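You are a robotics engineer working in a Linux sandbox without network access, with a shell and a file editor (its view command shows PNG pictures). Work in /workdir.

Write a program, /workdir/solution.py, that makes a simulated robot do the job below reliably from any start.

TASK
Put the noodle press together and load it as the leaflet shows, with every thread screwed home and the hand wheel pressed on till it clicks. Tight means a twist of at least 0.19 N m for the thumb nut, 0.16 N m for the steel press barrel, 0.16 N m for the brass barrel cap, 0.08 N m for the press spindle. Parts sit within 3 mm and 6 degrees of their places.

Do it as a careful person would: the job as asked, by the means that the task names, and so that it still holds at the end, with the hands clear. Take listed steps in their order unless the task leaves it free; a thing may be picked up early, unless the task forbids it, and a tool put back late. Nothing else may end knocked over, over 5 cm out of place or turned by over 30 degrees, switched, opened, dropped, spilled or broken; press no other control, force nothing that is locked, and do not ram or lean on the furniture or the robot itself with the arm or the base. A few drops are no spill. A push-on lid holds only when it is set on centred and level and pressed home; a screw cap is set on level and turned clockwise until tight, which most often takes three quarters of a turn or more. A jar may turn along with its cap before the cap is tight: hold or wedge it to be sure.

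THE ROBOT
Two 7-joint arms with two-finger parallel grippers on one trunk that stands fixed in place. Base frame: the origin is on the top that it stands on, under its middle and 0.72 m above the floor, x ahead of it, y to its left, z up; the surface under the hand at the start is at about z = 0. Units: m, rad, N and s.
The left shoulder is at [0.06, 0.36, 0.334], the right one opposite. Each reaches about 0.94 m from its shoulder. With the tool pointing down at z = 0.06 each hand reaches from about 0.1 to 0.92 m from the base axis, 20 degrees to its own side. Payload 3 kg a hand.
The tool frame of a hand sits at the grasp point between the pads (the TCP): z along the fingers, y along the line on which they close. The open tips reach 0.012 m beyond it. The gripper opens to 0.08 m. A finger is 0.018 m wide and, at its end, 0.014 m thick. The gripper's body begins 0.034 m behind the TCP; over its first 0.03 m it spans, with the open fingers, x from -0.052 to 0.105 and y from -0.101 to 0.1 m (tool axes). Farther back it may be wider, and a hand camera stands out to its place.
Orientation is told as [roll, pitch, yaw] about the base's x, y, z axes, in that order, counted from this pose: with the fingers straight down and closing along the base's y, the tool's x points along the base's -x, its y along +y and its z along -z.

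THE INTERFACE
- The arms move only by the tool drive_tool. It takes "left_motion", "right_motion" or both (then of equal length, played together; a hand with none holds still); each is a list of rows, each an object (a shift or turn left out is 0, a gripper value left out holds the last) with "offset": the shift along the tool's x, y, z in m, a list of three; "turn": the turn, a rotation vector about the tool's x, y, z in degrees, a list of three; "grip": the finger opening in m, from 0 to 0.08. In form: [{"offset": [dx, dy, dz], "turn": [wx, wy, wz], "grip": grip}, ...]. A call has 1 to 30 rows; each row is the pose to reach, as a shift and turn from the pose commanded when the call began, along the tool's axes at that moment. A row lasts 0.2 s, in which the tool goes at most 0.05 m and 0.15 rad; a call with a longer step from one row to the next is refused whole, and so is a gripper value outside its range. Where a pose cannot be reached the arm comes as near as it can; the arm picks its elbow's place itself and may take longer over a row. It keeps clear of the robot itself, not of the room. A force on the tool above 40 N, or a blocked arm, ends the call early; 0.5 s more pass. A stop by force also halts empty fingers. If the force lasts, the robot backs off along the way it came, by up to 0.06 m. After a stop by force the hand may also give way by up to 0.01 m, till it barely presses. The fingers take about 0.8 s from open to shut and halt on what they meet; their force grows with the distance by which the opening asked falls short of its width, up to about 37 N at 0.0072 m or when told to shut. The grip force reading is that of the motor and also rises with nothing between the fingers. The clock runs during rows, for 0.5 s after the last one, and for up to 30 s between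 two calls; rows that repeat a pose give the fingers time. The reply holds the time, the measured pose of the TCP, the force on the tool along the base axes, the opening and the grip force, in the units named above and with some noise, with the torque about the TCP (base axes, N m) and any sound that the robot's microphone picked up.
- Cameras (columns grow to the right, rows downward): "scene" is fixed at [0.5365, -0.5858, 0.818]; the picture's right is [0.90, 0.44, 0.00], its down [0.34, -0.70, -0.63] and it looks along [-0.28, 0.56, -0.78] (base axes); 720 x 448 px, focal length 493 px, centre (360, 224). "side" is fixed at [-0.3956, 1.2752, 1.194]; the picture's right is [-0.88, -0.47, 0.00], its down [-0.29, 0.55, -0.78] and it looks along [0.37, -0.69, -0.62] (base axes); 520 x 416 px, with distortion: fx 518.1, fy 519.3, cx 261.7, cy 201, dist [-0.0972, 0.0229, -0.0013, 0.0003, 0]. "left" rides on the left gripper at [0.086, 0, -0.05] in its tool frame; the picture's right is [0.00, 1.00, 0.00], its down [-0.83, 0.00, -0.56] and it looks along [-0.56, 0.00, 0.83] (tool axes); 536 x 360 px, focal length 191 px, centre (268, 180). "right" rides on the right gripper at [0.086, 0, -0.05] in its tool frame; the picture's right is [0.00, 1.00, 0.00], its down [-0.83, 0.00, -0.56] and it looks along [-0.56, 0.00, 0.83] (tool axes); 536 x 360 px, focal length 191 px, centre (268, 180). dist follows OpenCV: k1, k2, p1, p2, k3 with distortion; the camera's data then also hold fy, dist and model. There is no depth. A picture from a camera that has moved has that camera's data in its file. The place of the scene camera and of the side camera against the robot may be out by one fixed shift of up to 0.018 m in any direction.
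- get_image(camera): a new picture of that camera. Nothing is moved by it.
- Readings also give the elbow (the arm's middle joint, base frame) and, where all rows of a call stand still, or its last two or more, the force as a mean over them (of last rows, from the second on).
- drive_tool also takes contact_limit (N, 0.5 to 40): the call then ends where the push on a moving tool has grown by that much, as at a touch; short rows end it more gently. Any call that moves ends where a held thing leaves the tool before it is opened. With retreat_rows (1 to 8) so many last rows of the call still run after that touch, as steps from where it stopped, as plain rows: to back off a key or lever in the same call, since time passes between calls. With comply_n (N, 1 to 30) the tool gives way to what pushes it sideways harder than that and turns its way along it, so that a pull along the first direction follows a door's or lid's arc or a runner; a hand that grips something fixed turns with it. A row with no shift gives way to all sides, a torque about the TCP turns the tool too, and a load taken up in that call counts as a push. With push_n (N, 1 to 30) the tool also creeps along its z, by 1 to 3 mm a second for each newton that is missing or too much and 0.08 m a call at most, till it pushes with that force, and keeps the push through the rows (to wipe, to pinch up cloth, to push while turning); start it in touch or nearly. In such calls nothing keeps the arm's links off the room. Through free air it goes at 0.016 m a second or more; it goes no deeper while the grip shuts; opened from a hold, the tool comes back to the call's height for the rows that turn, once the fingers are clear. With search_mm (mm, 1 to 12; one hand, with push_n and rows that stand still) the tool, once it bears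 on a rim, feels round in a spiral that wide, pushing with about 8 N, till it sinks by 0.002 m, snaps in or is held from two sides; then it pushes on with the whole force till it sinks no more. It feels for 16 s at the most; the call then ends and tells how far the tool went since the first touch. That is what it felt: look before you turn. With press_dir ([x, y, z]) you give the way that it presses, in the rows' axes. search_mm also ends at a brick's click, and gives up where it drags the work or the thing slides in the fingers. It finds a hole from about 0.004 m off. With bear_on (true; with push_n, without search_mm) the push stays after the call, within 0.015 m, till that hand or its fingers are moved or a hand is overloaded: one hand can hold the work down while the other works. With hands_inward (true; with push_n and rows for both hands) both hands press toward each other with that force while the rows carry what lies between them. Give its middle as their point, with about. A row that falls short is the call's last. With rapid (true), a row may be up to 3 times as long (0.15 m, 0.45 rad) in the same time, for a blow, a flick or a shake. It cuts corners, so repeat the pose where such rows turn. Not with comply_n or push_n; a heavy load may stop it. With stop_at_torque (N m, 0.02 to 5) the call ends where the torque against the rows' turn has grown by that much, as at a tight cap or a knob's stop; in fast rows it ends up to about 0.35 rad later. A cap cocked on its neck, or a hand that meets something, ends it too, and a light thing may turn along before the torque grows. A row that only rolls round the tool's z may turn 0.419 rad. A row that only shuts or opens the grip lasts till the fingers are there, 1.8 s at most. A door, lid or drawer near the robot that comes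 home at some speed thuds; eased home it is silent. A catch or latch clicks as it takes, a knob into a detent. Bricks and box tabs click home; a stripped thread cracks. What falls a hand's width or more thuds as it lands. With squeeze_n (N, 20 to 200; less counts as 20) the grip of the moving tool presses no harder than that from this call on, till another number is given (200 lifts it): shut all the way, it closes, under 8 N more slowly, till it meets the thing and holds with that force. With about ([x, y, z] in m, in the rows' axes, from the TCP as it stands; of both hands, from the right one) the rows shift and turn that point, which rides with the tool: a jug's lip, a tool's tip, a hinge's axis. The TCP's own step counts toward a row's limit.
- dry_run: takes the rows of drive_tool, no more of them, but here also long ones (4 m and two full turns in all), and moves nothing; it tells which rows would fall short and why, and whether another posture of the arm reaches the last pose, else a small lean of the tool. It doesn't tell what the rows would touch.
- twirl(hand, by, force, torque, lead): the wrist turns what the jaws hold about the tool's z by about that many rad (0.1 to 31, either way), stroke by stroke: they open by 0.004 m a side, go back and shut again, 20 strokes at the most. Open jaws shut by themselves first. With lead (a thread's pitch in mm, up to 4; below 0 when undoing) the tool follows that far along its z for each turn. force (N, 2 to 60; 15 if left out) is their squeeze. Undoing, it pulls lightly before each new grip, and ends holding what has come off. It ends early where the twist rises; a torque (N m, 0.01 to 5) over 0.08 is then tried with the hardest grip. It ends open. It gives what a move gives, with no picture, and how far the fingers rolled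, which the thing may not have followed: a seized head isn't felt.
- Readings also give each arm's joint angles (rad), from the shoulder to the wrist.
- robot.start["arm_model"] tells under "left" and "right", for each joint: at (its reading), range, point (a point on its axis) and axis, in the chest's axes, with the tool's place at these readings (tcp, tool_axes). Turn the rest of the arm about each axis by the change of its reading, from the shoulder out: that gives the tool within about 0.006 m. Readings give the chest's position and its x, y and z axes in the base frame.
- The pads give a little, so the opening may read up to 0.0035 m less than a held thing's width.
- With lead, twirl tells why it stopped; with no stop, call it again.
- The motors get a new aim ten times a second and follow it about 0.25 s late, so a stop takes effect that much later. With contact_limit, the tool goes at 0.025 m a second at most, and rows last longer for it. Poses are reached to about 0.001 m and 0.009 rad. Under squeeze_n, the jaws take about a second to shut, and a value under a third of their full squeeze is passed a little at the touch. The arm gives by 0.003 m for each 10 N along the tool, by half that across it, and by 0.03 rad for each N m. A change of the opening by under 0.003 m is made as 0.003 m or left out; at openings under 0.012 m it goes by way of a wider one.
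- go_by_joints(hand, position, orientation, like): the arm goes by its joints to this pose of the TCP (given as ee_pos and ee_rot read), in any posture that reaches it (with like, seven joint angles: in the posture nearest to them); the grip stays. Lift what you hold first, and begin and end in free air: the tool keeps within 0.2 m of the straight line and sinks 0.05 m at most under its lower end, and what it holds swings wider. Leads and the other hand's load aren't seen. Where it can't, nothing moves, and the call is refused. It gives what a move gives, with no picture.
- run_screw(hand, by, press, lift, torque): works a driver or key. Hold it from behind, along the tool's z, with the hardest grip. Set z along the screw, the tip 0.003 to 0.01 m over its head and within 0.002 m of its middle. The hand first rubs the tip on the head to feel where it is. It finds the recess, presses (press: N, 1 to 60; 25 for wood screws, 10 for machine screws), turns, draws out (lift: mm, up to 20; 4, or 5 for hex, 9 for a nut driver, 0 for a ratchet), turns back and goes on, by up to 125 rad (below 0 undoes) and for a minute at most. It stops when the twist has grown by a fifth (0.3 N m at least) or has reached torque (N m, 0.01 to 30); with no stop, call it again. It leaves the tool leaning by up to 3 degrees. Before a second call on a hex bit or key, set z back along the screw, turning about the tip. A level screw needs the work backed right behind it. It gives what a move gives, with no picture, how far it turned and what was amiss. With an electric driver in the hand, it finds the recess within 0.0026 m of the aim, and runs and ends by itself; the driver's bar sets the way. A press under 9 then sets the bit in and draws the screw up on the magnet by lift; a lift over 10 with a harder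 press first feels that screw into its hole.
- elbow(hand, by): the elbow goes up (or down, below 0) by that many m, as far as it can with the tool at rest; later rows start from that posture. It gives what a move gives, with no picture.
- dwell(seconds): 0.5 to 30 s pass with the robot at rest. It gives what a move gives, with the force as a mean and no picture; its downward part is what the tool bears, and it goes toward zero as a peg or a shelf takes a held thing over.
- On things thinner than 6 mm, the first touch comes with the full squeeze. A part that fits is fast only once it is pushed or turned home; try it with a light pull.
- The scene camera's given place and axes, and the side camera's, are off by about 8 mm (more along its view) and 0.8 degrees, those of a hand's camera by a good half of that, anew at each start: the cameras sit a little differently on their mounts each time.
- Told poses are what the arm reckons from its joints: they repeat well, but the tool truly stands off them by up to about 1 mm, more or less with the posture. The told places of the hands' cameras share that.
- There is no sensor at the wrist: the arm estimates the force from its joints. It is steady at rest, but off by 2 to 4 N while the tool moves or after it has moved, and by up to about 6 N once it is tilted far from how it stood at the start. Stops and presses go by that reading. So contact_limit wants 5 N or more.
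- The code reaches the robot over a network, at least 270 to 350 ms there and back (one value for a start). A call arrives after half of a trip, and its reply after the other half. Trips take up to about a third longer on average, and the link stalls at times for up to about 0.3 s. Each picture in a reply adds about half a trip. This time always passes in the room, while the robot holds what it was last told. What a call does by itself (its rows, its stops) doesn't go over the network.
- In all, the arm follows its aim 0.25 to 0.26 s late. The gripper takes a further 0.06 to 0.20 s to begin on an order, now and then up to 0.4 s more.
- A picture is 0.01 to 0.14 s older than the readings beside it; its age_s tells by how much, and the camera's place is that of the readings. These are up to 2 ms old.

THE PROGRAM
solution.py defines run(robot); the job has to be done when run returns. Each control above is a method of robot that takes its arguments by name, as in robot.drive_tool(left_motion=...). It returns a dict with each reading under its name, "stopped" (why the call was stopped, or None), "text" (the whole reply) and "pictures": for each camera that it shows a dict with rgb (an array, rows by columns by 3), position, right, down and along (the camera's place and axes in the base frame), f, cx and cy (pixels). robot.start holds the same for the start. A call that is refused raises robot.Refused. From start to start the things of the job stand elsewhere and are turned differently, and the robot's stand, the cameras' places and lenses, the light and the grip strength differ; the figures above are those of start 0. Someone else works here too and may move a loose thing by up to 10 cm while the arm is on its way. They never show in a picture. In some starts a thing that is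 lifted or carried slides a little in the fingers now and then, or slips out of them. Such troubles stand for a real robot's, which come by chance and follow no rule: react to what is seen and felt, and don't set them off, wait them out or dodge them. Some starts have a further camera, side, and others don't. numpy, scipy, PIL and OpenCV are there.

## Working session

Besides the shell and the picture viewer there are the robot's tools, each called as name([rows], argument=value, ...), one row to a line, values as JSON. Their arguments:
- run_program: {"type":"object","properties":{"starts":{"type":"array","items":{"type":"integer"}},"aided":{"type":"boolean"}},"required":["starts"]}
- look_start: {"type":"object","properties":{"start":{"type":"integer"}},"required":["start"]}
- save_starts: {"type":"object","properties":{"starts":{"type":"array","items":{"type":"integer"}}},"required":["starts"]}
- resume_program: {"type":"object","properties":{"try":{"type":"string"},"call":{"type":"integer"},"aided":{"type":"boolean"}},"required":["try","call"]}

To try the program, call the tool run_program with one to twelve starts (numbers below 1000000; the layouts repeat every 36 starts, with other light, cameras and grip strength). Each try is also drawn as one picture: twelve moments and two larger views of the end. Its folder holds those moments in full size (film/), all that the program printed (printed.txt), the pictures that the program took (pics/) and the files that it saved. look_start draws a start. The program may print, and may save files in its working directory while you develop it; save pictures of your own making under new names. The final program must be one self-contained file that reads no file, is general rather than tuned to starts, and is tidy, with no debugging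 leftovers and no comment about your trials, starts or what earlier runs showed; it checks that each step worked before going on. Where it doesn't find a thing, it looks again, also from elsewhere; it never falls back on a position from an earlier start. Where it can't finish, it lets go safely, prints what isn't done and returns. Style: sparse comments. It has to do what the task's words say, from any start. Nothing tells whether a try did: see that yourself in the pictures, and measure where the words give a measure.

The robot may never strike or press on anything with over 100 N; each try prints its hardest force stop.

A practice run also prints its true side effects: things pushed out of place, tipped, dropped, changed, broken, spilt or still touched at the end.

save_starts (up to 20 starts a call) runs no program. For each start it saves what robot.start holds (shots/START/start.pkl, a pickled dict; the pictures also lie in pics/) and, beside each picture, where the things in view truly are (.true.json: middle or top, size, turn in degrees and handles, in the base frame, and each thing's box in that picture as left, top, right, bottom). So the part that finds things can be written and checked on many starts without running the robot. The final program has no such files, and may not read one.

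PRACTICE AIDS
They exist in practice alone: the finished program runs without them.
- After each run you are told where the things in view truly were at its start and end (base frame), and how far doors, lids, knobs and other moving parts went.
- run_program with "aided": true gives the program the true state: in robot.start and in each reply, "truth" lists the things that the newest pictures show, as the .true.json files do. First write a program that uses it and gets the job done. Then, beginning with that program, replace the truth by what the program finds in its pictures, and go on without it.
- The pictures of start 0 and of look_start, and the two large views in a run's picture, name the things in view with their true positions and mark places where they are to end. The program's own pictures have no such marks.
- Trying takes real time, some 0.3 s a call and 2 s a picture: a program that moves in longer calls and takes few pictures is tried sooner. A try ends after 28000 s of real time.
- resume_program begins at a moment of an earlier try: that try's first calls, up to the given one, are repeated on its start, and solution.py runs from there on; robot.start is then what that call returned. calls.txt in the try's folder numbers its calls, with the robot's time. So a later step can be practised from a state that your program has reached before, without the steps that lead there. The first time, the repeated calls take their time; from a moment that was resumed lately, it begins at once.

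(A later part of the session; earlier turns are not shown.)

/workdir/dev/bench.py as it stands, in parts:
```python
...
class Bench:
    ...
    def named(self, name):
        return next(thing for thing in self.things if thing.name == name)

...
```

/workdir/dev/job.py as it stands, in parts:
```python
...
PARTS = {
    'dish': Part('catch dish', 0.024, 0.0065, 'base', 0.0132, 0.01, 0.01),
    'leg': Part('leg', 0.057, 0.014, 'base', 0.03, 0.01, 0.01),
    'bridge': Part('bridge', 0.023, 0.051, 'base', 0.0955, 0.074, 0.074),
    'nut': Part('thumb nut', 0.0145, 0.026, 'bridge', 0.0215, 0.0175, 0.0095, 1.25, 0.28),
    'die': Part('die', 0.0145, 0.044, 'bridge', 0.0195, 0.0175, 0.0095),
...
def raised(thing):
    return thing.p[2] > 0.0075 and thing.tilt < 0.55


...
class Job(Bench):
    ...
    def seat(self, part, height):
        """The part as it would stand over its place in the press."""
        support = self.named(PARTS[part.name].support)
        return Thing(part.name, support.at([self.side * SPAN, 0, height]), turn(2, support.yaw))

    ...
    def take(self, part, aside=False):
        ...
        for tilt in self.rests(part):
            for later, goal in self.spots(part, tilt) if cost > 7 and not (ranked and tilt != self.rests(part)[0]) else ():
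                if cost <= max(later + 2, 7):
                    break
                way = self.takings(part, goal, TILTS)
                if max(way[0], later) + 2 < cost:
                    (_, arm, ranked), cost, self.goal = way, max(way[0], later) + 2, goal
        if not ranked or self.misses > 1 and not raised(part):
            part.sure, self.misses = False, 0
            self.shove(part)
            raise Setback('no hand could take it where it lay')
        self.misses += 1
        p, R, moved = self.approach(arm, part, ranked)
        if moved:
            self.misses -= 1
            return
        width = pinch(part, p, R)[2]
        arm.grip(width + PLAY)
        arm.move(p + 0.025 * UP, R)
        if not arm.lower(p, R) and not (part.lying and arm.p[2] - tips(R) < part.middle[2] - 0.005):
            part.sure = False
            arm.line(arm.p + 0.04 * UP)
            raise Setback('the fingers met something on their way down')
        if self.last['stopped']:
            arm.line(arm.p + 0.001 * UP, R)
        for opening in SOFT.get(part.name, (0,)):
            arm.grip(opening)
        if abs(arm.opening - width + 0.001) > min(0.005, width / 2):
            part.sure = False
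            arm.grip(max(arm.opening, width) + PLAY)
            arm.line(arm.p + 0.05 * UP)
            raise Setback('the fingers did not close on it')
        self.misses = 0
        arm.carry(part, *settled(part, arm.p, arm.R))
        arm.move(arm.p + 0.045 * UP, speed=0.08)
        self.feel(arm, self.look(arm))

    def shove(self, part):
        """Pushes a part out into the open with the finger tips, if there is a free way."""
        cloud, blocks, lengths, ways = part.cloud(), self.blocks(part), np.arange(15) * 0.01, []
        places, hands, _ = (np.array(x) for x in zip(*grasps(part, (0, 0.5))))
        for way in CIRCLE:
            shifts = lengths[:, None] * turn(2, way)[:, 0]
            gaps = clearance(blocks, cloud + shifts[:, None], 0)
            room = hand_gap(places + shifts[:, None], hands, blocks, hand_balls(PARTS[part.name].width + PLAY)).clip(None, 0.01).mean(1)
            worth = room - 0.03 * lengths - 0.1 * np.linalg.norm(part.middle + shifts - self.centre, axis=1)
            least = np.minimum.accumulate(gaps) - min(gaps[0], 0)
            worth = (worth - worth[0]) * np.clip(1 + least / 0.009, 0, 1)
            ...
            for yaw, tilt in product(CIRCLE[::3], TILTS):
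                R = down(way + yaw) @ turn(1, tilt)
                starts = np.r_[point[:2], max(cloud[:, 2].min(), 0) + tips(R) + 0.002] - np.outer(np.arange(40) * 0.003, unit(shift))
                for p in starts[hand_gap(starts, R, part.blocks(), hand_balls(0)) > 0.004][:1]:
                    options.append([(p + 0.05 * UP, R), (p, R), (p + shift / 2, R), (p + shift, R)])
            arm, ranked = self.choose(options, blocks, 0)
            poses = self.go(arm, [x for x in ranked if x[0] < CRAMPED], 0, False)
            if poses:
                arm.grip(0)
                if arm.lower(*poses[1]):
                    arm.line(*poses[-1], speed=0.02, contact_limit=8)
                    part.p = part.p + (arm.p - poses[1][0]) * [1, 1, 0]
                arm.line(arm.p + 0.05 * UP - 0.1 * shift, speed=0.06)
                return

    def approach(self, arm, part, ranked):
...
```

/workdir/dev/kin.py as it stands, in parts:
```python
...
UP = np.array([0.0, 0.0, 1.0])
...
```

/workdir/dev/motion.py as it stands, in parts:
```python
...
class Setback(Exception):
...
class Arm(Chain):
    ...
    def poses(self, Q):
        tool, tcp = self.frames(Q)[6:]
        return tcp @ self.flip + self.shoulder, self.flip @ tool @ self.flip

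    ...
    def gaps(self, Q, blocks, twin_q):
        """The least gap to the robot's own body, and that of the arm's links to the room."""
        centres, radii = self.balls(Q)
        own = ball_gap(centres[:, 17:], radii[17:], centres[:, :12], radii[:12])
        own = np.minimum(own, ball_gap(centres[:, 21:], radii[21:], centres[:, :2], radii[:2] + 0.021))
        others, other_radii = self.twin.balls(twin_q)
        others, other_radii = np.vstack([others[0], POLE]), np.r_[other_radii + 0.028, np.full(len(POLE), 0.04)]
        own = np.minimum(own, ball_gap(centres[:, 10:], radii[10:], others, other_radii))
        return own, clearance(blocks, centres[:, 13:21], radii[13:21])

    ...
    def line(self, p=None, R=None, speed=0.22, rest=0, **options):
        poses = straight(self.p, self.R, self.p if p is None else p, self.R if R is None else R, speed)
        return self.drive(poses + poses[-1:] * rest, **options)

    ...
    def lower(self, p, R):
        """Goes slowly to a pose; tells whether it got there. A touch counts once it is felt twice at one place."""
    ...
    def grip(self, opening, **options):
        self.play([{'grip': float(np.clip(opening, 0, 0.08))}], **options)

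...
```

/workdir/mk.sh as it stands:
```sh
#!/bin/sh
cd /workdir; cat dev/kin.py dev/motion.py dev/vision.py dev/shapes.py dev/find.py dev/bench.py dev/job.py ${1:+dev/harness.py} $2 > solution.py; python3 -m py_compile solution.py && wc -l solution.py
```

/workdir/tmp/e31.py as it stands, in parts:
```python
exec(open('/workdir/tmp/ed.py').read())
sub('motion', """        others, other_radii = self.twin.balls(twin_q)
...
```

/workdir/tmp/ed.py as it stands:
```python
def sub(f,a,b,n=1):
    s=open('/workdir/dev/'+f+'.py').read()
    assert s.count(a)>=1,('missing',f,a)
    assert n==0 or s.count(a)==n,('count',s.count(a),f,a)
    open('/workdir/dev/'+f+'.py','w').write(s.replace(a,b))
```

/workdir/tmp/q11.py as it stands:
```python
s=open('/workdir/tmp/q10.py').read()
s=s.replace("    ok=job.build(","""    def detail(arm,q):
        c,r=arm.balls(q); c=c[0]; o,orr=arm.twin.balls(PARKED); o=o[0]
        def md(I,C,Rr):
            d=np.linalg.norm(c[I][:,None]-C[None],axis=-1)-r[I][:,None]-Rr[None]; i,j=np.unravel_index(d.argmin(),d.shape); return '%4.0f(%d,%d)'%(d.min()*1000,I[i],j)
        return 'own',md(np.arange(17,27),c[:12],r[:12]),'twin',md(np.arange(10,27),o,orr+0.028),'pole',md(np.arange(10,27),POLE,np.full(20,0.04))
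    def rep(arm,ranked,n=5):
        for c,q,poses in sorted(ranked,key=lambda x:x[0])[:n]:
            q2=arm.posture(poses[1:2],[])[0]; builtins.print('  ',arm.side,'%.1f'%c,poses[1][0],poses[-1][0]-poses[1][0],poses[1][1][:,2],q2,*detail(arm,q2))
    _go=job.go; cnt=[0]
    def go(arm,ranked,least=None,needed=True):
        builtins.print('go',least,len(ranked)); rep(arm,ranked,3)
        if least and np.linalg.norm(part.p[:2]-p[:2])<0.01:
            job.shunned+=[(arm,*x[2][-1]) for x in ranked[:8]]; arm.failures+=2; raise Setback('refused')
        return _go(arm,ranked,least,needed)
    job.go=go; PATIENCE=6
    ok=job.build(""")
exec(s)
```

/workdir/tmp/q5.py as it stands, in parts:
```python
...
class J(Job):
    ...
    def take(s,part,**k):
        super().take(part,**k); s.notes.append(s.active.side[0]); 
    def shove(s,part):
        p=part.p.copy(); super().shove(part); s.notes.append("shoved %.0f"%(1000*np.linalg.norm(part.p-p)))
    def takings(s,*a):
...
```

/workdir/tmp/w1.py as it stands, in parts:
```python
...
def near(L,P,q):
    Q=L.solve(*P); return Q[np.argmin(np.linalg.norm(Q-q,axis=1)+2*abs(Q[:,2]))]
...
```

View /workdir/tmp/a.png

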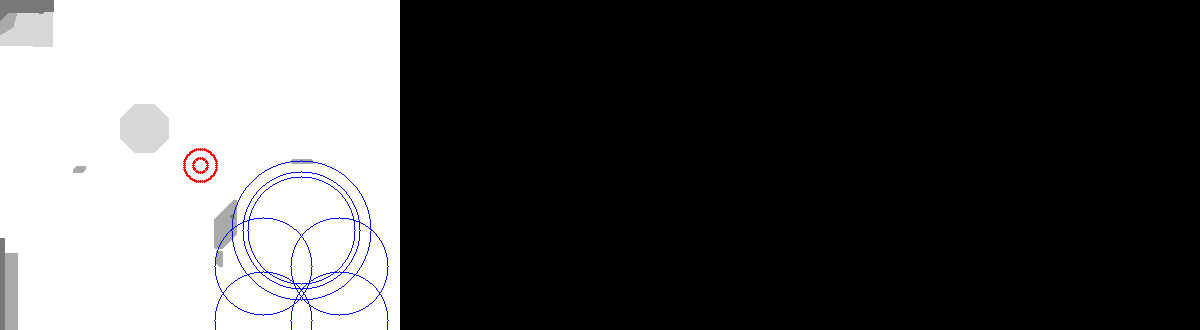

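```bash
cd /workdir; export OMP_NUM_THREADS=1; cat > tmp/e32.py <<'E'
exec(open('/workdir/tmp/ed.py').read())
sub('job', """            part.sure, self.misses = False, 0
            self.shove(part)
            raise Setback('no hand could take it where it lay')
""", """            self.misses, near = 0, self.neighbours(part)
            if self.shove(part) or aside or not near:
                part.sure = False
                raise Setback('no hand could take it where it lay')
            return self.take(near[0], aside=True)
""")
sub('job', """    def shove(self, part):
        \"\"\"Pushes a part out into the open with the finger tips, if there is a free way.\"\"\"
""", """    def neighbours(self, part):
        \"\"\"The loose parts that may be in the hand's way round a part, the nearest first.\"\"\"
        apart = {x: np.linalg.norm((x.middle - part.middle)[:2]) for x in self.things
                 if x.name in PARTS and x.sure and x is not part and x not in self.done and not raised(x)}
        return sorted((x for x in apart if apart[x] < 0.13), key=apart.get)

    def shove(self, part):
        \"\"\"Pushes a part out into the open with the finger tips; tells whether there was a way.\"\"\"
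""")
sub('job', """                arm.grip(0)
                if arm.lower(*poses[1]):
                    arm.line(*poses[-1], speed=0.02, contact_limit=8)
                    part.p = part.p + (arm.p - poses[1][0]) * [1, 1, 0]
                arm.line(arm.p + 0.05 * UP - 0.1 * shift, speed=0.06)
                return
""", """                part.sure = False
                arm.grip(0)
                if arm.lower(*poses[1]):
                    arm.line(*poses[-1], speed=0.02, contact_limit=8)
                    part.p = part.p + (arm.p - poses[1][0]) * [1, 1, 0]
                arm.line(arm.p + 0.05 * UP - 0.1 * shift, speed=0.06)
                return True
        return False
""")
sub('job', """        support = self.named(PARTS[part.name].support)
        return Thing""", """        support = next((x for x in self.things if x.name == PARTS[part.name].support), self.named('base'))
        return Thing""")
E
python3 tmp/e32.py; sed -i 's/p=part.p.copy(); super().shove(part); s.notes.append("shoved %.0f"%(1000\*np.linalg.norm(part.p-p)))/p=part.p.copy(); r=super().shove(part); s.notes.append("shoved %.0f"%(1000*np.linalg.norm(part.p-p))); return r/' tmp/q5.py tmp/q6.py; grep -n "shove" tmp/q6.py tmp/q5.py | cut -c1-200; sed -i 's/if least and np.linalg.norm(part.p\[:2\]-p\[:2\])<0.01:/if least and arm.side=="left" and np.linalg.norm(ranked[0][2][-1][0][:2]-p[:2])<0.02:/' tmp/q11.py; grep -n "class Thing" -A22 dev/*.py | head -n 40; cat tmp/m2.txt; (timeout 280 python3 tmp/q5.py "[48,49,38]" > tmp/m1.txt 2>&1 &); timeout 120 python3 tmp/q11.py "[('031_start55',580,'piston')]" | grep -v "go 0 0" | cut -c1-200
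```

```text
tmp/q5.py:30:    def shove(s,part):
tmp/q5.py:31:        p=part.p.copy(); r=super().shove(part); s.notes.append("shoved %.0f"%(1000*np.linalg.norm(part.p-p))); return r
dev/vision.py:95:class Thing:
dev/vision.py-96-    """A shape at a pose; `free` holds the shifts and turns that a fit may give it, each as large as is likely."""
dev/vision.py-97-
dev/vision.py-98-    def __init__(self, name, p, R=np.eye(3), shape=None):
dev/vision.py-99-        self.name, self.shape = name, shape or SHAPES[name]
dev/vision.py-100-        self.p, self.R, self.sure = np.array(p, float), np.array(R, float), True
dev/vision.py-101-        self.free = ON_TABLE if name in ANGULAR or self.lying else ON_TABLE[:2]
dev/vision.py-102-
dev/vision.py-103-    yaw = property(lambda self: np.arctan2(self.R[1, 0], self.R[0, 0]))
dev/vision.py-104-    axis = property(lambda self: self.R[:, 2])
dev/vision.py-105-    tilt = property(lambda self: np.arccos(np.clip(self.R[2, 2], -1, 1)))
dev/vision.py-106-    lying = property(lambda self: abs(self.R[2, 2]) < 0.85)
dev/vision.py-107-    length = property(lambda self: self.shape[-1].high[2])
dev/vision.py-108-    middle = property(lambda self: self.at((self.shape[0].low + self.shape[0].high) / 2))
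dev/vision.py-109-
dev/vision.py-110-    def at(self, local):
dev/vision.py-111-        return self.p + np.asarray(local, float) @ self.R.T
dev/vision.py-112-
dev/vision.py-113-    def cloud(self):
dev/vision.py-114-        return self.at(np.vstack([solid.creases[0] for solid in self.shape]))
dev/vision.py-115-
dev/vision.py-116-    def blocks(self):
dev/vision.py-117-        if self.name == 'leaflet':
55 19 OK cpu 69 sim 1315 calls 486 pics 137 l l l l l r l l l l r relay piston 0 r l l relay spindle 80 r r
go 0.027 1
   left 7.2 [ 0.133 -0.248  0.029] [0. 0. 0.] [-0.209 -0.209 -0.955] [ 1.033  0.705  0.383  2.065  0.056  0.255 -1.098] own  342(17,11) twin    9(25,0) pole  125(16,4)
go 0.027 1
   left 13.2 [ 0.133 -0.248  0.029] [0. 0. 0.] [-0.209 -0.209 -0.955] [ 1.033  0.705  0.383  2.065  0.056  0.255 -1.098] own  342(17,11) twin    9(25,0) pole  125(16,4)
go 0.065 30
   right 2.4 [ 0.174 -0.185  0.018] [0. 0. 0.] [-0.751  0.    -0.66 ] [0.686 0.345 0.001 2.78  0.677 0.863 0.014] own   84(21,0) twin  323(18,8) pole  186(26,0)
   right 2.5 [ 0.174 -0.185  0.018] [0. 0. 0.] [-0.644  0.    -0.765] [0.766 0.27  0.002 2.862 0.759 0.707 0.011] own   78(21,0) twin  308(18,8) pole  184(24,1)
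   right 2.8 [ 0.174 -0.185  0.018] [0. 0. 0.] [-0.622 -0.167 -0.765] [0.815 0.28  0.002 2.832 0.537 0.725 0.024] own   92(25,0) twin  288(18,8) pole  163(23,0)
go None 8
   right 0.4 [0.22  0.179 0.021] [0. 0. 0.] [-0.651 -0.376 -0.66 ] [1.129 0.945 0.001 1.474 0.443 1.484 0.388] own  387(17,11) twin   54(23,0) pole  149(12,8)
   right 0.8 [0.22  0.179 0.021] [0. 0. 0.] [-0.531 -0.531 -0.66 ] [1.175 1.007 0.001 1.344 0.289 1.6   0.274] own  393(17,11) twin   35(23,0) pole  133(12,8)
   right 1.1 [0.22  0.179 0.021] [0. 0. 0.] [-0.726 -0.194 -0.66 ] [1.095 0.874 0.001 1.621 0.607 1.346 0.476] own  378(17,11) twin   76(23,0) pole  162(12,9)
go 0.027 8
   right 4.2 [ 0.133 -0.248  0.03 ] [0. 0. 0.] [-0.218 -0.813 -0.54 ] [ 1.147  0.354 -0.     2.819 -0.166  0.969  0.006] own   36(26,0) twin  261(19,8) pole   82(18,3)
   right 5.2 [ 0.133 -0.248  0.03 ] [0. 0. 0.] [-0.376 -0.651 -0.66 ] [ 1.018  0.255 -0.     2.915 -0.03   0.822  0.001] own   27(24,1) twin  292(18,8) pole  115(18,3)
   right 5.2 [ 0.133 -0.248  0.03 ] [0. 0. 0.] [-0.194 -0.726 -0.66 ] [ 1.126  0.252 -0.     2.922 -0.189  0.818  0.008] own   28(24,1) twin  267(19,8) pole   99(18,3)
go None 8
   right 0.5 [0.32  0.159 0.033] [0. 0. 0.] [-0.813 -0.218 -0.54 ] [0.914 1.06  0.    1.273 0.539 1.681 0.458] own  395(17,11) twin  177(26,0) pole  209(12,7)
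   right 0.6 [0.32  0.159 0.033] [0. 0. 0.] [-0.729 -0.421 -0.54 ] [0.962 1.172 0.    1.05  0.381 1.853 0.36 ] own  390(24,11) twin  157(23,0) pole  190(12,6)
   right 0.7 [0.32  0.159 0.033] [0. 0. 0.] [-0.595 -0.595 -0.54 ] [1.021 1.286 0.001 0.826 0.219 2.007 0.224] own  367(24,11) twin  134(23,0) pole  166(12,5)
go 0.027 13
   right 2.3 [0.32  0.159 0.026] [0. 0. 0.] [ 0.  0. -1.] [ 1.106  0.62  -0.     2.07   0.     0.451 -3.083] own  341(17,11) twin  107(18,8) pole  168(12,10)
   right 2.6 [0.32  0.159 0.026] [0. 0. 0.] [ 0.  0. -1.] [ 1.106  0.62  -0.     2.07   0.     0.451 -0.988] own  341(17,11) twin  107(18,8) pole  168(12,10)
   right 2.6 [0.32  0.159 0.026] [0. 0. 0.] [ 0.  0. -1.] [ 0.99   0.624  0.106  2.068 -0.141  0.455 -3.248] own  342(17,11) twin  117(18,8) pole  187(12,10)
go None 24
   right 1.7 [ 0.315 -0.001  0.167] [0. 0. 0.] [ 0.  0. -1.] [ 0.952 -0.023 -0.     2.592 -0.     0.572 -2.972] own  240(18,8) twin  199(21,8) pole  185(18,6)
   right 1.7 [ 0.315 -0.001  0.167] [0. 0. 0.] [ 0.  0. -1.] [ 0.952 -0.023 -0.     2.592 -0.     0.572  1.478] own  240(18,8) twin  206(24,8) pole  185(18,6)
   right 1.7 [ 0.315 -0.001  0.167] [0. 0. 0.] [ 0.  0. -1.] [ 0.952 -0.023 -0.     2.592 -0.     0.572 -2.449] own  240(18,8) twin  206(21,8) pole  185(18,6)
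031_start55 580 piston OK cpu 38 [piston: refused] [piston: refused] shoved 0 r r relay cap 0 r relay piston 0 r
```

```bash
cd /workdir; export OMP_NUM_THREADS=1; cat tmp/m1.txt tmp/m2.txt; ps aux | grep q5 | grep -v grep | cut -c1-150; python3 - <<'E'
exec(open('/workdir/tmp/ed.py').read())
sub('job', "if x.name in PARTS and x.sure and x is not part and x not in self.done and not raised(x)}", "if x.name in PARTS and x.name != 'leg' and x.sure and x is not part and x not in self.done and not raised(x)}")
sub('motion', "radii[:2] + 0.021", "radii[:2] + 0.019")
E
sleep 45; cat tmp/m1.txt tmp/m2.txt
```

```text
48 12 OK cpu 32 sim 1372 calls 505 pics 143 l l l l l relay nut 0 l r r r l relay barrel 0 r r relay dough 0 r l l l r
55 19 OK cpu 69 sim 1315 calls 486 pics 137 l l l l l r l l l l r relay piston 0 r l l relay spindle 80 r r
60 24 OK cpu 53 sim 1389 calls 514 pics 140 l r r r r r relay nut 0 r l relay die 0 l l l l r l r relay spindle 80 l l
agent    15622  0.0  0.0   7696  3252 ?        S    11:28   0:00 timeout 280 python3 tmp/q5.py [48,49,38]
48 12 OK cpu 32 sim 1372 calls 505 pics 143 l l l l l relay nut 0 l r r r l relay barrel 0 r r relay dough 0 r l l l r
49 13 OK cpu 26 sim 1340 calls 494 pics 137 l l r r r r relay nut 0 r r r l l r r r l relay wheel 0 r
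55 19 OK cpu 69 sim 1315 calls 486 pics 137 l l l l l r l l l l r relay piston 0 r l l relay spindle 80 r r
60 24 OK cpu 53 sim 1389 calls 514 pics 140 l r r r r r relay nut 0 r l relay die 0 l l l l r l r relay spindle 80 l l
```

```bash
cd /workdir; cat tmp/m1.txt; pkill -f tmp/q5.py; ./mk.sh; cp -r dev dev_old_032; cp solution.py tmp/solution_032.py; grep -n "#" solution.py | cut -c1-170; grep -n "open(\|print(\|truth\|pickle" solution.py | cut -c1-150; python3 -m pyflakes solution.py 2>&1 | head; head -n 12 solution.py
```

```text
48 12 OK cpu 32 sim 1372 calls 505 pics 143 l l l l l relay nut 0 l r r r l relay barrel 0 r r relay dough 0 r l l l r
49 13 OK cpu 26 sim 1340 calls 494 pics 137 l l r r r r relay nut 0 r r r l l r r r l relay wheel 0 r
1820 solution.py
799:# How well a thing's edges usually show, and its colour against the table: log red/green, green/blue and brightness.
807:# The tilts in degrees at which a part comes to rest, other than upright.
810:# The greatest tilt at which a part is looked for: it is the same both ways up, or does not turn over.
1278:# For each part: the height and width at which it is gripped; the heights of its foot above what carries it when it
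1279:# first can touch, when it is let go and when it is home; and for a thread its pitch in mm and the twist to give it.
1297:# Parts that are pinched by their wall: its radius and slant. Parts of another width below some height: both of these.
1300:# Where along their length some lying parts are gripped, and the openings by which the fingers close on a soft one.
1695:                # A thread that is tight from the first stroke on gives no rise in the twist.
1740:        # Where the rack has been moved, the leg that was found may be the one that was known elsewhere.
1764:                print(setback)
1795:                print(f'{spec.title}: {setback}')
1811:                    print(setback)
1820:    print('not done: ' + ', '.join(PARTS[name].title for name, _ in steps) if steps else 'the press is built and loaded')
python3.13: No module named pyflakes
from collections import namedtuple
from contextlib import suppress
from copy import copy
from functools import cached_property
from itertools import combinations, islice, product

import cv2
import numpy as np
from scipy.spatial.transform import Rotation

UP = np.array([0.0, 0.0, 1.0])
DOWN = np.diag([-1.0, 1.0, -1.0])
```

run_program(starts=[100,103,106,109,112,115,118,121,124,127])

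```text
start 100: the program ran to its end; ended at 2277 s after 897 calls; force stops 0; side effects: none; picture: runs/032_start100/film.png
truly, at the start (base frame, m): press leg middle [0.414, 0.241, 0.048], turned -120.0 degrees; press leg middle [0.389, 0.198, 0.048], turned -120.0 degrees; green catch dish middle [0.2, 0.252, 0.011], turned -160.0 degrees; blue press bridge middle [0.426, -0.015, 0.01], turned -89.0 degrees; pierced brass die middle [0.36, -0.262, 0.004], turned 99.0 degrees; red seal ring middle [0.196, -0.173, 0.004], turned -62.0 degrees; rice dough plug middle [0.075, -0.141, 0.017], turned -93.0 degrees; wooden piston middle [0.448, -0.165, 0.011], turned 180.0 degrees; thumb nut middle [0.409, 0.319, 0.008], turned 87.0 degrees; thumb nut middle [0.197, 0.022, 0.008], turned -94.0 degrees; steel press barrel middle [0.388, -0.352, 0.032], turned 161.0 degrees; brass barrel cap middle [0.165, -0.045, 0.013], turned -152.0 degrees; press spindle middle [0.518, 0.359, 0.011], turned 4.0 degrees; black hand wheel middle [0.52, -0.314, 0.009], turned 102.0 degrees; leaflet middle [0.605, -0.003, 0.121], turned -92.0 degrees; pan support middle [0.357, 0.369, 0.048], turned 0.0 degrees
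truly, at the end (base frame, m): press leg middle [0.315, 0.068, 0.053], turned -93.0 degrees; press leg middle [0.315, -0.068, 0.053], turned -92.0 degrees; green catch dish middle [0.316, 0.001, 0.021], turned -24.0 degrees; blue press bridge middle [0.314, -0.001, 0.084], turned -90.0 degrees; pierced brass die middle [0.314, 0.0, 0.088], turned 70.0 degrees; red seal ring middle [0.314, -0.001, 0.096], turned 15.0 degrees; wooden piston middle [0.314, 0.0, 0.137], turned 149.0 degrees; thumb nut middle [0.315, 0.068, 0.091], turned 13.0 degrees; thumb nut middle [0.315, -0.068, 0.091], turned -49.0 degrees; steel press barrel middle [0.314, -0.001, 0.118], turned 146.0 degrees; brass barrel cap middle [0.314, -0.001, 0.153], turned -77.0 degrees; press spindle middle [0.314, -0.001, 0.18], turned -62.0 degrees; black hand wheel middle [0.314, -0.001, 0.207], turned 133.0 degrees; burner frame middle [0.326, 0.67, 0.023], turned -90.0 degrees; small dough ball middle [0.22, -0.725, 0.021], turned -20.0 degrees; pan support middle [0.357, 0.501, 0.048], turned 0.0 degrees
bridge: it was not where it had been
the press is built and loaded

start 103: the program ran to its end; ended at 2349 s after 1051 calls; force stops 0; side effects: none; picture: runs/032_start103/film.png
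truly, at the start (base frame, m): press leg middle [0.393, -0.055, 0.048], turned -90.0 degrees; press leg middle [0.392, -0.105, 0.048], turned -90.0 degrees; green catch dish middle [0.211, -0.147, 0.011], turned 144.0 degrees; blue press bridge middle [0.413, -0.349, 0.01], turned 59.0 degrees; pierced brass die middle [0.161, -0.253, 0.004], turned 90.0 degrees; red seal ring middle [0.08, -0.499, 0.004], turned -96.0 degrees; rice dough plug middle [0.285, -0.451, 0.017], turned -21.0 degrees; wooden piston middle [0.139, -0.617, 0.011], turned 143.0 degrees; thumb nut middle [0.476, 0.003, 0.008], turned 24.0 degrees; thumb nut middle [0.569, -0.117, 0.008], turned -165.0 degrees; steel press barrel middle [0.309, -0.69, 0.032], turned 19.0 degrees; brass barrel cap middle [0.366, -0.545, 0.013], turned -145.0 degrees; press spindle middle [0.159, -0.009, 0.011], turned 176.0 degrees; black hand wheel middle [0.282, -0.564, 0.009], turned 98.0 degrees; leaflet middle [0.619, -0.372, 0.121], turned -89.0 degrees; pan support middle [0.357, 0.069, 0.048], turned 0.0 degrees
truly, at the end (base frame, m): press leg middle [0.315, -0.232, 0.053], turned -93.0 degrees; press leg middle [0.315, -0.368, 0.053], turned -93.0 degrees; green catch dish middle [0.316, -0.3, 0.021], turned 85.0 degrees; blue press bridge middle [0.316, -0.301, 0.084], turned 90.0 degrees; pierced brass die middle [0.315, -0.301, 0.088], turned 135.0 degrees; rice dough plug middle [0.316, -0.3, 0.109], turned 85.0 degrees; thumb nut middle [0.315, -0.232, 0.091], turned 89.0 degrees; thumb nut middle [0.315, -0.368, 0.091], turned -163.0 degrees; steel press barrel middle [0.316, -0.301, 0.118], turned 49.0 degrees; brass barrel cap middle [0.316, -0.301, 0.153], turned -148.0 degrees;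 press spindle middle [0.316, -0.301, 0.18], turned 126.0 degrees; black hand wheel middle [0.316, -0.301, 0.207], turned -97.0 degrees; small dough ball middle [0.22, -0.945, 0.021], turned -70.0 degrees; small dough ball middle [0.14, -0.945, 0.021], turned -170.0 degrees; burner frame middle [0.326, 0.37, 0.023], turned -90.0 degrees; small dough ball middle [0.22, -1.025, 0.021], turned -20.0 degrees
bridge: it would not go in
the press is built and loaded

start 106: the program ran to its end; ended at 2187 s after 879 calls; force stops 0; side effects: none; picture: runs/032_start106/film.png
truly, at the start (base frame, m): press leg middle [0.445, 0.225, 0.048], turned -86.0 degrees; press leg middle [0.448, 0.175, 0.048], turned -86.0 degrees; green catch dish middle [0.213, 0.191, 0.011], turned -53.0 degrees; blue press bridge middle [0.438, -0.033, 0.01], turned -90.0 degrees; pierced brass die middle [0.284, -0.187, 0.004], turned -89.0 degrees; red seal ring middle [0.173, -0.278, 0.004], turned 33.0 degrees; rice dough plug middle [0.286, -0.257, 0.017], turned 158.0 degrees; wooden piston middle [0.101, -0.116, 0.011], turned 75.0 degrees; thumb nut middle [0.369, 0.117, 0.008], turned 146.0 degrees; thumb nut middle [0.312, 0.084, 0.008], turned 39.0 degrees; steel press barrel middle [0.227, -0.44, 0.032], turned 45.0 degrees; brass barrel cap middle [0.162, -0.042, 0.013], turned -10.0 degrees; press spindle middle [0.375, -0.197, 0.011], turned -23.0 degrees; black hand wheel middle [0.476, -0.371, 0.009], turned -129.0 degrees; leaflet middle [0.614, -0.1, 0.121], turned -90.0 degrees; leg rack middle [0.448, 0.175, 0.011], turned -86.0 degrees
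truly, at the end (base frame, m): press leg middle [0.315, 0.018, 0.053], turned -93.0 degrees; press leg middle [0.315, -0.118, 0.053], turned -92.0 degrees; green catch dish middle [0.316, -0.05, 0.021], turned -7.0 degrees; blue press bridge middle [0.315, -0.051, 0.084], turned -90.0 degrees; pierced brass die middle [0.315, -0.051, 0.088], turned -43.0 degrees; red seal ring middle [0.315, -0.05, 0.096], turned 3.0 degrees; rice dough plug middle [0.316, -0.051, 0.109], turned -142.0 degrees; wooden piston middle [0.315, -0.051, 0.137], turned 106.0 degrees; thumb nut middle [0.315, 0.018, 0.091], turned 116.0 degrees; thumb nut middle [0.315, -0.118, 0.091], turned 56.0 degrees; steel press barrel middle [0.315, -0.051, 0.118], turned 61.0 degrees; brass barrel cap middle [0.315, -0.051, 0.153], turned 20.0 degrees; press spindle middle [0.315, -0.051, 0.18], turned -107.0 degrees; black hand wheel middle [0.315, -0.051, 0.207], turned -34.0 degrees; small dough ball middle [0.22, -0.695, 0.021], turned -70.0 degrees; small dough ball middle [0.22, -0.775, 0.021], turned -20.0 degrees
seal ring: it was not where it had been
the press is built and loaded

start 109: the program ran to its end; ended at 1915 s after 775 calls; force stops 0; side effects: none; picture: runs/032_start109/film.png
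truly, at the start (base frame, m): press leg middle [0.433, 0.349, 0.048], turned -91.0 degrees; press leg middle [0.432, 0.299, 0.048], turned -91.0 degrees; green catch dish middle [0.211, 0.193, 0.011], turned 40.0 degrees; blue press bridge middle [0.428, 0.078, 0.01], turned -93.0 degrees; pierced brass die middle [0.234, -0.011, 0.004], turned 109.0 degrees; red seal ring middle [0.416, -0.268, 0.004], turned 22.0 degrees; rice dough plug middle [0.231, -0.214, 0.017], turned -44.0 degrees; wooden piston middle [0.17, 0.076, 0.011], turned -146.0 degrees; thumb nut middle [0.285, 0.328, 0.008], turned -116.0 degrees; thumb nut middle [0.368, 0.317, 0.008], turned -101.0 degrees; steel press barrel middle [0.148, -0.114, 0.032], turned 93.0 degrees; brass barrel cap middle [0.234, -0.133, 0.013], turned -11.0 degrees; press spindle middle [0.344, 0.248, 0.011], turned -55.0 degrees; black hand wheel middle [0.39, -0.071, 0.009], turned -171.0 degrees; leaflet middle [0.611, 0.03, 0.121], turned -86.0 degrees; pan support middle [0.357, 0.513, 0.048], turned 0.0 degrees
truly, at the end (base frame, m): press leg middle [0.315, 0.168, 0.053], turned -93.0 degrees; press leg middle [0.315, 0.032, 0.053], turned -92.0 degrees; green catch dish middle [0.315, 0.1, 0.021], turned -124.0 degrees; blue press bridge middle [0.315, 0.099, 0.084], turned -89.0 degrees; pierced brass die middle [0.314, 0.1, 0.088], turned 124.0 degrees; red seal ring middle [0.314, 0.1, 0.096], turned 69.0 degrees; rice dough plug middle [0.314, 0.1, 0.109], turned 17.0 degrees; thumb nut middle [0.315, 0.168, 0.091], turned 110.0 degrees; thumb nut middle [0.315, 0.032, 0.091], turned -40.0 degrees; steel press barrel middle [0.315, 0.099, 0.118], turned 123.0 degrees; brass barrel cap middle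 [0.315, 0.099, 0.153], turned -26.0 degrees; press spindle middle [0.315, 0.099, 0.18], turned 67.0 degrees; black hand wheel middle [0.315, 0.099, 0.207], turned -171.0 degrees; leaflet middle [0.459, -0.84, 0.121], turned -90.0 degrees; pan support middle [0.357, 0.513, 0.048], turned 0.0 degrees; small dough ball middle [0.22, -0.625, 0.021], turned -20.0 degrees
the press is built and loaded

start 112: the program ran to its end; ended at 2016 s after 841 calls; force stops 0; side effects: none; picture: runs/032_start112/film.png
truly, at the start (base frame, m): press leg middle [0.421, 0.267, 0.048], turned -88.0 degrees; press leg middle [0.423, 0.217, 0.048], turned -88.0 degrees; green catch dish middle [0.161, 0.087, 0.011], turned -46.0 degrees; blue press bridge middle [0.426, 0.024, 0.01], turned 103.0 degrees; pierced brass die middle [0.084, -0.178, 0.004], turned -162.0 degrees; red seal ring middle [0.424, -0.397, 0.004], turned 25.0 degrees; rice dough plug middle [0.168, -0.075, 0.017], turned 168.0 degrees; wooden piston middle [0.316, -0.294, 0.011], turned -83.0 degrees; thumb nut middle [0.287, 0.208, 0.008], turned -164.0 degrees; thumb nut middle [0.29, 0.299, 0.008], turned -58.0 degrees; steel press barrel middle [0.368, -0.196, 0.032], turned 152.0 degrees; brass barrel cap middle [0.178, -0.184, 0.013], turned 101.0 degrees; press spindle middle [0.327, 0.137, 0.011], turned 164.0 degrees; black hand wheel middle [0.32, -0.36, 0.009], turned -171.0 degrees; leaflet middle [0.616, -0.041, 0.121], turned -89.0 degrees; pan support middle [0.357, 0.369, 0.048], turned 0.0 degrees
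truly, at the end (base frame, m): press leg middle [0.315, 0.068, 0.053], turned -93.0 degrees; press leg middle [0.315, -0.068, 0.053], turned -93.0 degrees; green catch dish middle [0.316, 0.0, 0.021], turned -1.0 degrees; blue press bridge middle [0.315, 0.0, 0.084], turned 90.0 degrees; pierced brass die middle [0.314, -0.001, 0.088], turned 3.0 degrees; red seal ring middle [0.315, 0.0, 0.096], turned 85.0 degrees; rice dough plug middle [0.314, 0.0, 0.109], turned -177.0 degrees; wooden piston middle [0.314, 0.0, 0.137], turned -69.0 degrees; thumb nut middle [0.315, -0.068, 0.091], turned 109.0 degrees; thumb nut middle [0.315, 0.068, 0.091], turned -41.0 degrees; steel press barrel middle [0.315, 0.0, 0.118], turned -146.0 degrees; brass barrel cap middle [0.315, 0.0, 0.153], turned -168.0 degrees; press spindle middle [0.315, 0.0, 0.18], turned -40.0 degrees; black hand wheel middle [0.315, 0.0, 0.207], turned 175.0 degrees; burner frame middle [0.326, 0.67, 0.023], turned -90.0 degrees; small dough ball middle [0.22, -0.725, 0.021], turned -20.0 degrees
catch dish: it was not where it had been
the press is built and loaded

start 115: the program ran to its end; ended at 2363 s after 920 calls; force stops 0; side effects: none; picture: runs/032_start115/film.png
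truly, at the start (base frame, m): press leg middle [0.419, 0.386, 0.048], turned -106.0 degrees; press leg middle [0.405, 0.338, 0.048], turned -106.0 degrees; green catch dish middle [0.159, 0.06, 0.011], turned 79.0 degrees; blue press bridge middle [0.14, 0.19, 0.01], turned 172.0 degrees; pierced brass die middle [0.219, -0.054, 0.004], turned 66.0 degrees; red seal ring middle [0.12, -0.219, 0.004], turned 149.0 degrees; rice dough plug middle [0.318, -0.231, 0.017], turned -107.0 degrees; wooden piston middle [0.404, -0.078, 0.011], turned -79.0 degrees; thumb nut middle [0.318, 0.312, 0.008], turned 148.0 degrees; thumb nut middle [0.404, 0.089, 0.008], turned 179.0 degrees; steel press barrel middle [0.472, -0.219, 0.032], turned -76.0 degrees; brass barrel cap middle [0.329, -0.153, 0.013], turned -95.0 degrees; press spindle middle [0.433, 0.16, 0.011], turned 167.0 degrees; black hand wheel middle [0.316, -0.048, 0.009], turned 115.0 degrees; pan support middle [0.357, 0.469, 0.048], turned 0.0 degrees; leaflet middle [0.621, 0.064, 0.121], turned -90.0 degrees
truly, at the end (base frame, m): press leg middle [0.315, 0.168, 0.053], turned 177.0 degrees; press leg middle [0.315, 0.032, 0.053], turned 177.0 degrees; green catch dish middle [0.316, 0.101, 0.021], turned 123.0 degrees; blue press bridge middle [0.315, 0.101, 0.084], turned -90.0 degrees; pierced brass die middle [0.316, 0.101, 0.088], turned 78.0 degrees; red seal ring middle [0.315, 0.101, 0.096], turned -43.0 degrees; rice dough plug middle [0.315, 0.1, 0.109], turned -48.0 degrees; wooden piston middle [0.315, 0.101, 0.137], turned -94.0 degrees; thumb nut middle [0.315, 0.032, 0.091], turned -128.0 degrees; thumb nut middle [0.315, 0.168, 0.091], turned 77.0 degrees; steel press barrel middle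 [0.315, 0.101, 0.118], turned 0.0 degrees; brass barrel cap middle [0.315, 0.101, 0.153], turned -46.0 degrees; press spindle middle [0.315, 0.101, 0.18], turned 63.0 degrees; black hand wheel middle [0.315, 0.101, 0.207], turned 84.0 degrees; pan support middle [0.357, 0.601, 0.048], turned 0.0 degrees; pan support middle [0.357, 0.557, 0.048], turned 0.0 degrees
the press is built and loaded

start 118: the program ran to its end; ended at 1935 s after 769 calls; force stops 0; side effects: none; picture: runs/032_start118/film.png
truly, at the start (base frame, m): press leg middle [0.434, 0.252, 0.048], turned -97.0 degrees; press leg middle [0.428, 0.202, 0.048], turned -97.0 degrees; green catch dish middle [0.29, 0.182, 0.011], turned -171.0 degrees; blue press bridge middle [0.435, 0.0, 0.01], turned -90.0 degrees; pierced brass die middle [0.372, -0.381, 0.004], turned 8.0 degrees; red seal ring middle [0.162, -0.193, 0.004], turned 16.0 degrees; rice dough plug middle [0.416, -0.288, 0.017], turned -38.0 degrees; wooden piston middle [0.172, 0.107, 0.011], turned -20.0 degrees; thumb nut middle [0.245, 0.078, 0.008], turned -66.0 degrees; thumb nut middle [0.2, 0.209, 0.008], turned 15.0 degrees; steel press barrel middle [0.25, -0.225, 0.032], turned -10.0 degrees; brass barrel cap middle [0.178, -0.065, 0.013], turned -72.0 degrees; press spindle middle [0.442, 0.124, 0.011], turned 38.0 degrees; black hand wheel middle [0.335, -0.184, 0.009], turned -25.0 degrees; leaflet middle [0.62, 0.021, 0.121], turned -89.0 degrees; pan support middle [0.357, 0.369, 0.048], turned 0.0 degrees
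truly, at the end (base frame, m): press leg middle [0.315, 0.068, 0.053], turned -93.0 degrees; press leg middle [0.315, -0.068, 0.053], turned -92.0 degrees; green catch dish middle [0.315, -0.001, 0.021], turned 176.0 degrees; blue press bridge middle [0.315, -0.001, 0.084], turned -90.0 degrees; pierced brass die middle [0.314, 0.0, 0.088], turned 68.0 degrees; rice dough plug middle [0.314, -0.001, 0.109], turned 53.0 degrees; wooden piston middle [0.314, -0.001, 0.137], turned -34.0 degrees; thumb nut middle [0.315, -0.068, 0.091], turned -124.0 degrees; thumb nut middle [0.315, 0.068, 0.091], turned -32.0 degrees; steel press barrel middle [0.315, -0.001, 0.118], turned -9.0 degrees; brass barrel cap middle [0.315, -0.001, 0.153], turned -44.0 degrees; press spindle middle [0.315, -0.001, 0.18], turned -110.0 degrees; black hand wheel middle [0.315, -0.001, 0.207], turned 36.0 degrees; burner frame middle [0.326, 0.67, 0.023], turned -90.0 degrees; small dough ball middle [0.22, -0.725, 0.021], turned -20.0 degrees; pan support middle [0.357, 0.501, 0.048], turned 0.0 degrees
truly, parts that move: second left window handle turns from 0 (shut) to 90 (open) degrees: 0 at the start, 0 to 0 on the way, 0 at the end
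the press is built and loaded

start 121: the program ran to its end; ended at 2049 s after 875 calls; force stops 0; side effects: none; picture: runs/032_start121/film.png
truly, at the start (base frame, m): press leg middle [0.39, 0.267, 0.048], turned -90.0 degrees; press leg middle [0.39, 0.217, 0.048], turned -90.0 degrees; green catch dish middle [0.153, -0.06, 0.011], turned 68.0 degrees; blue press bridge middle [0.421, -0.039, 0.01], turned -98.0 degrees; pierced brass die middle [0.191, 0.053, 0.004], turned -165.0 degrees; red seal ring middle [0.411, -0.188, 0.004], turned 142.0 degrees; rice dough plug middle [0.307, -0.165, 0.017], turned 78.0 degrees; wooden piston middle [0.297, 0.162, 0.011], turned 146.0 degrees; thumb nut middle [0.219, 0.138, 0.008], turned 173.0 degrees; thumb nut middle [0.142, 0.245, 0.008], turned 127.0 degrees; steel press barrel middle [0.279, -0.398, 0.032], turned -109.0 degrees; brass barrel cap middle [0.457, -0.388, 0.013], turned -26.0 degrees; press spindle middle [0.498, 0.226, 0.011], turned -68.0 degrees; black hand wheel middle [0.122, -0.233, 0.009], turned -58.0 degrees; leaflet middle [0.599, -0.052, 0.121], turned -89.0 degrees; pan support middle [0.357, 0.369, 0.048], turned 0.0 degrees
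truly, at the end (base frame, m): press leg middle [0.315, 0.068, 0.053], turned -93.0 degrees; press leg middle [0.315, -0.068, 0.053], turned -91.0 degrees; green catch dish middle [0.315, 0.0, 0.021], turned 85.0 degrees; blue press bridge middle [0.315, 0.0, 0.084], turned -90.0 degrees; pierced brass die middle [0.315, 0.0, 0.088], turned -164.0 degrees; red seal ring middle [0.315, 0.0, 0.096], turned 173.0 degrees; rice dough plug middle [0.315, 0.0, 0.109], turned 94.0 degrees; wooden piston middle [0.315, 0.0, 0.137], turned 146.0 degrees; thumb nut middle [0.315, -0.068, 0.091], turned -120.0 degrees; thumb nut middle [0.315, 0.068, 0.091], turned 139.0 degrees; steel press barrel middle [0.315, 0.0, 0.118], turned -108.0 degrees; brass barrel cap middle [0.315, 0.0, 0.153], turned 78.0 degrees; press spindle middle [0.315, 0.0, 0.18], turned 49.0 degrees; black hand wheel middle [0.315, 0.0, 0.207], turned -148.0 degrees; burner frame middle [0.326, 0.67, 0.023], turned -90.0 degrees; small dough ball middle [0.22, -0.725, 0.021], turned -20.0 degrees
piston: it was not where it had been
the press is built and loaded

start 124: the program ran to its end; ended at 2333 s after 1015 calls; force stops 0; side effects: none; picture: runs/032_start124/film.png
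truly, at the start (base frame, m): press leg middle [0.449, -0.07, 0.048], turned -85.0 degrees; press leg middle [0.453, -0.12, 0.048], turned -85.0 degrees; green catch dish middle [0.035, -0.156, 0.011], turned 34.0 degrees; blue press bridge middle [0.437, -0.298, 0.01], turned -88.0 degrees; pierced brass die middle [0.202, -0.599, 0.004], turned 72.0 degrees; red seal ring middle [0.188, -0.518, 0.004], turned -54.0 degrees; rice dough plug middle [0.483, -0.606, 0.017], turned -125.0 degrees; wooden piston middle [0.191, -0.148, 0.011], turned -23.0 degrees; thumb nut middle [0.203, -0.052, 0.008], turned -91.0 degrees; thumb nut middle [0.26, -0.116, 0.008], turned 160.0 degrees; steel press barrel middle [0.101, -0.605, 0.032], turned -67.0 degrees; brass barrel cap middle [0.277, -0.512, 0.013], turned -85.0 degrees; press spindle middle [0.51, 0.01, 0.011], turned 161.0 degrees; black hand wheel middle [0.395, -0.489, 0.009], turned 147.0 degrees; small dough ball middle [0.06, -0.945, 0.021], turned 90.0 degrees; small dough ball middle [0.14, -0.945, 0.021], turned -170.0 degrees
truly, at the end (base frame, m): press leg middle [0.315, -0.232, 0.053], turned -93.0 degrees; press leg middle [0.315, -0.368, 0.053], turned -92.0 degrees; green catch dish middle [0.315, -0.301, 0.021], turned 40.0 degrees; blue press bridge middle [0.315, -0.301, 0.084], turned -89.0 degrees; pierced brass die middle [0.315, -0.3, 0.088], turned 163.0 degrees; red seal ring middle [0.315, -0.301, 0.096], turned 64.0 degrees; rice dough plug middle [0.315, -0.301, 0.109], turned -74.0 degrees; wooden piston middle [0.315, -0.301, 0.137], turned -36.0 degrees; thumb nut middle [0.315, -0.232, 0.091], turned -119.0 degrees; thumb nut middle [0.315, -0.368, 0.091], turned 74.0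 degrees; steel press barrel middle [0.315, -0.301, 0.118], turned 83.0 degrees; brass barrel cap middle [0.315, -0.301, 0.153], turned 34.0 degrees; press spindle middle [0.315, -0.301, 0.18], turned 16.0 degrees; black hand wheel middle [0.315, -0.301, 0.207], turned -91.0 degrees; small dough ball middle [0.22, -0.945, 0.021], turned -70.0 degrees; burner frame middle [0.326, 0.37, 0.023], turned -90.0 degrees
dough: it was not where it had been
the press is built and loaded

start 127: the program ran to its end; ended at 2077 s after 852 calls; force stops 0; side effects: none; picture: runs/032_start127/film.png
truly, at the start (base frame, m): press leg middle [0.423, 0.242, 0.048], turned -54.0 degrees; press leg middle [0.452, 0.201, 0.048], turned -54.0 degrees; green catch dish middle [0.28, 0.183, 0.011], turned 115.0 degrees; blue press bridge middle [0.444, 0.01, 0.01], turned -88.0 degrees; pierced brass die middle [0.285, -0.313, 0.004], turned -167.0 degrees; red seal ring middle [0.263, -0.141, 0.004], turned -58.0 degrees; rice dough plug middle [0.447, -0.163, 0.017], turned -150.0 degrees; wooden piston middle [0.211, -0.251, 0.011], turned 110.0 degrees; thumb nut middle [0.17, -0.067, 0.008], turned -111.0 degrees; thumb nut middle [0.256, 0.299, 0.008], turned -118.0 degrees; steel press barrel middle [0.084, -0.128, 0.032], turned -137.0 degrees; brass barrel cap middle [0.175, -0.183, 0.013], turned -96.0 degrees; press spindle middle [0.09, 0.202, 0.011], turned 38.0 degrees; black hand wheel middle [0.195, 0.068, 0.009], turned -97.0 degrees; leaflet middle [0.612, -0.131, 0.121], turned -90.0 degrees; pan support middle [0.357, 0.457, 0.048], turned 0.0 degrees
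truly, at the end (base frame, m): press leg middle [0.315, 0.068, 0.053], turned -93.0 degrees; press leg middle [0.315, -0.068, 0.053], turned -92.0 degrees; green catch dish middle [0.316, -0.001, 0.021], turned 101.0 degrees; blue press bridge middle [0.315, -0.001, 0.084], turned -89.0 degrees; pierced brass die middle [0.314, -0.001, 0.088], turned -91.0 degrees; red seal ring middle [0.314, -0.001, 0.096], turned -57.0 degrees; rice dough plug middle [0.315, 0.0, 0.109], turned -178.0 degrees; wooden piston middle [0.315, -0.001, 0.137], turned 100.0 degrees; thumb nut middle [0.315, -0.068, 0.091], turned -93.0 degrees; thumb nut middle [0.315, 0.068, 0.091], turned 154.0 degrees; steel press barrel middle [0.315, -0.001, 0.118], turned -107.0 degrees; brass barrel cap middle [0.315, -0.001, 0.153], turned -67.0 degrees; press spindle middle [0.315, -0.001, 0.18], turned 138.0 degrees; black hand wheel middle [0.315, -0.001, 0.207], turned -126.0 degrees; burner frame middle [0.326, 0.67, 0.023], turned -90.0 degrees; small dough ball middle [0.22, -0.725, 0.021], turned -20.0 degrees
piston: the fingers did not close on it
the press is built and loaded
```

```bash
cd /workdir; cmp solution.py tmp/solution_032.py && echo same; ls runs/032_start100 runs/032_start100/film | head -n 40; head -n 5 runs/032_start100/calls.txt | cut -c1-250; grep -n "twirl" runs/032_start100/calls.txt | cut -c1-300; grep -n "push_n" runs/032_start100/calls.txt | cut -c1-300
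```

```text
same
runs/032_start100:
calls.txt
film
film.png
pics
printed.txt
solution.py

runs/032_start100/film:
00_0s.png
01_47s.png
02_95s.png
03_171s.png
04_265s.png
05_405s.png
06_745s.png
07_992s.png
08_1274s.png
09_1491s.png
10_1906s.png
11_2277s.png
1 1.3 s drive_tool
2 2.7 s drive_tool
3 3.1 s dry_run
4 6.3 s drive_tool
5 6.6 s dry_run
320:320 571.6 s twirl
330:330 646.5 s twirl
340:340 700.9 s twirl
350:350 745.5 s twirl
360:360 788.4 s twirl
370:370 833.2 s twirl
380:380 893.4 s twirl
390:390 939.8 s twirl
400:400 983.3 s twirl
410:410 1027.3 s twirl
484:484 1200.6 s twirl
494:494 1274.1 s twirl
504:504 1336.3 s twirl
514:514 1390.4 s twirl
622:622 1624.2 s twirl
632:632 1650.6 s twirl
742:742 1880.4 s twirl
752:752 1906.0 s twirl
830:830 2117.7 s twirl
840:840 2176.9 s twirl
850:850 2202.6 s twirl
```

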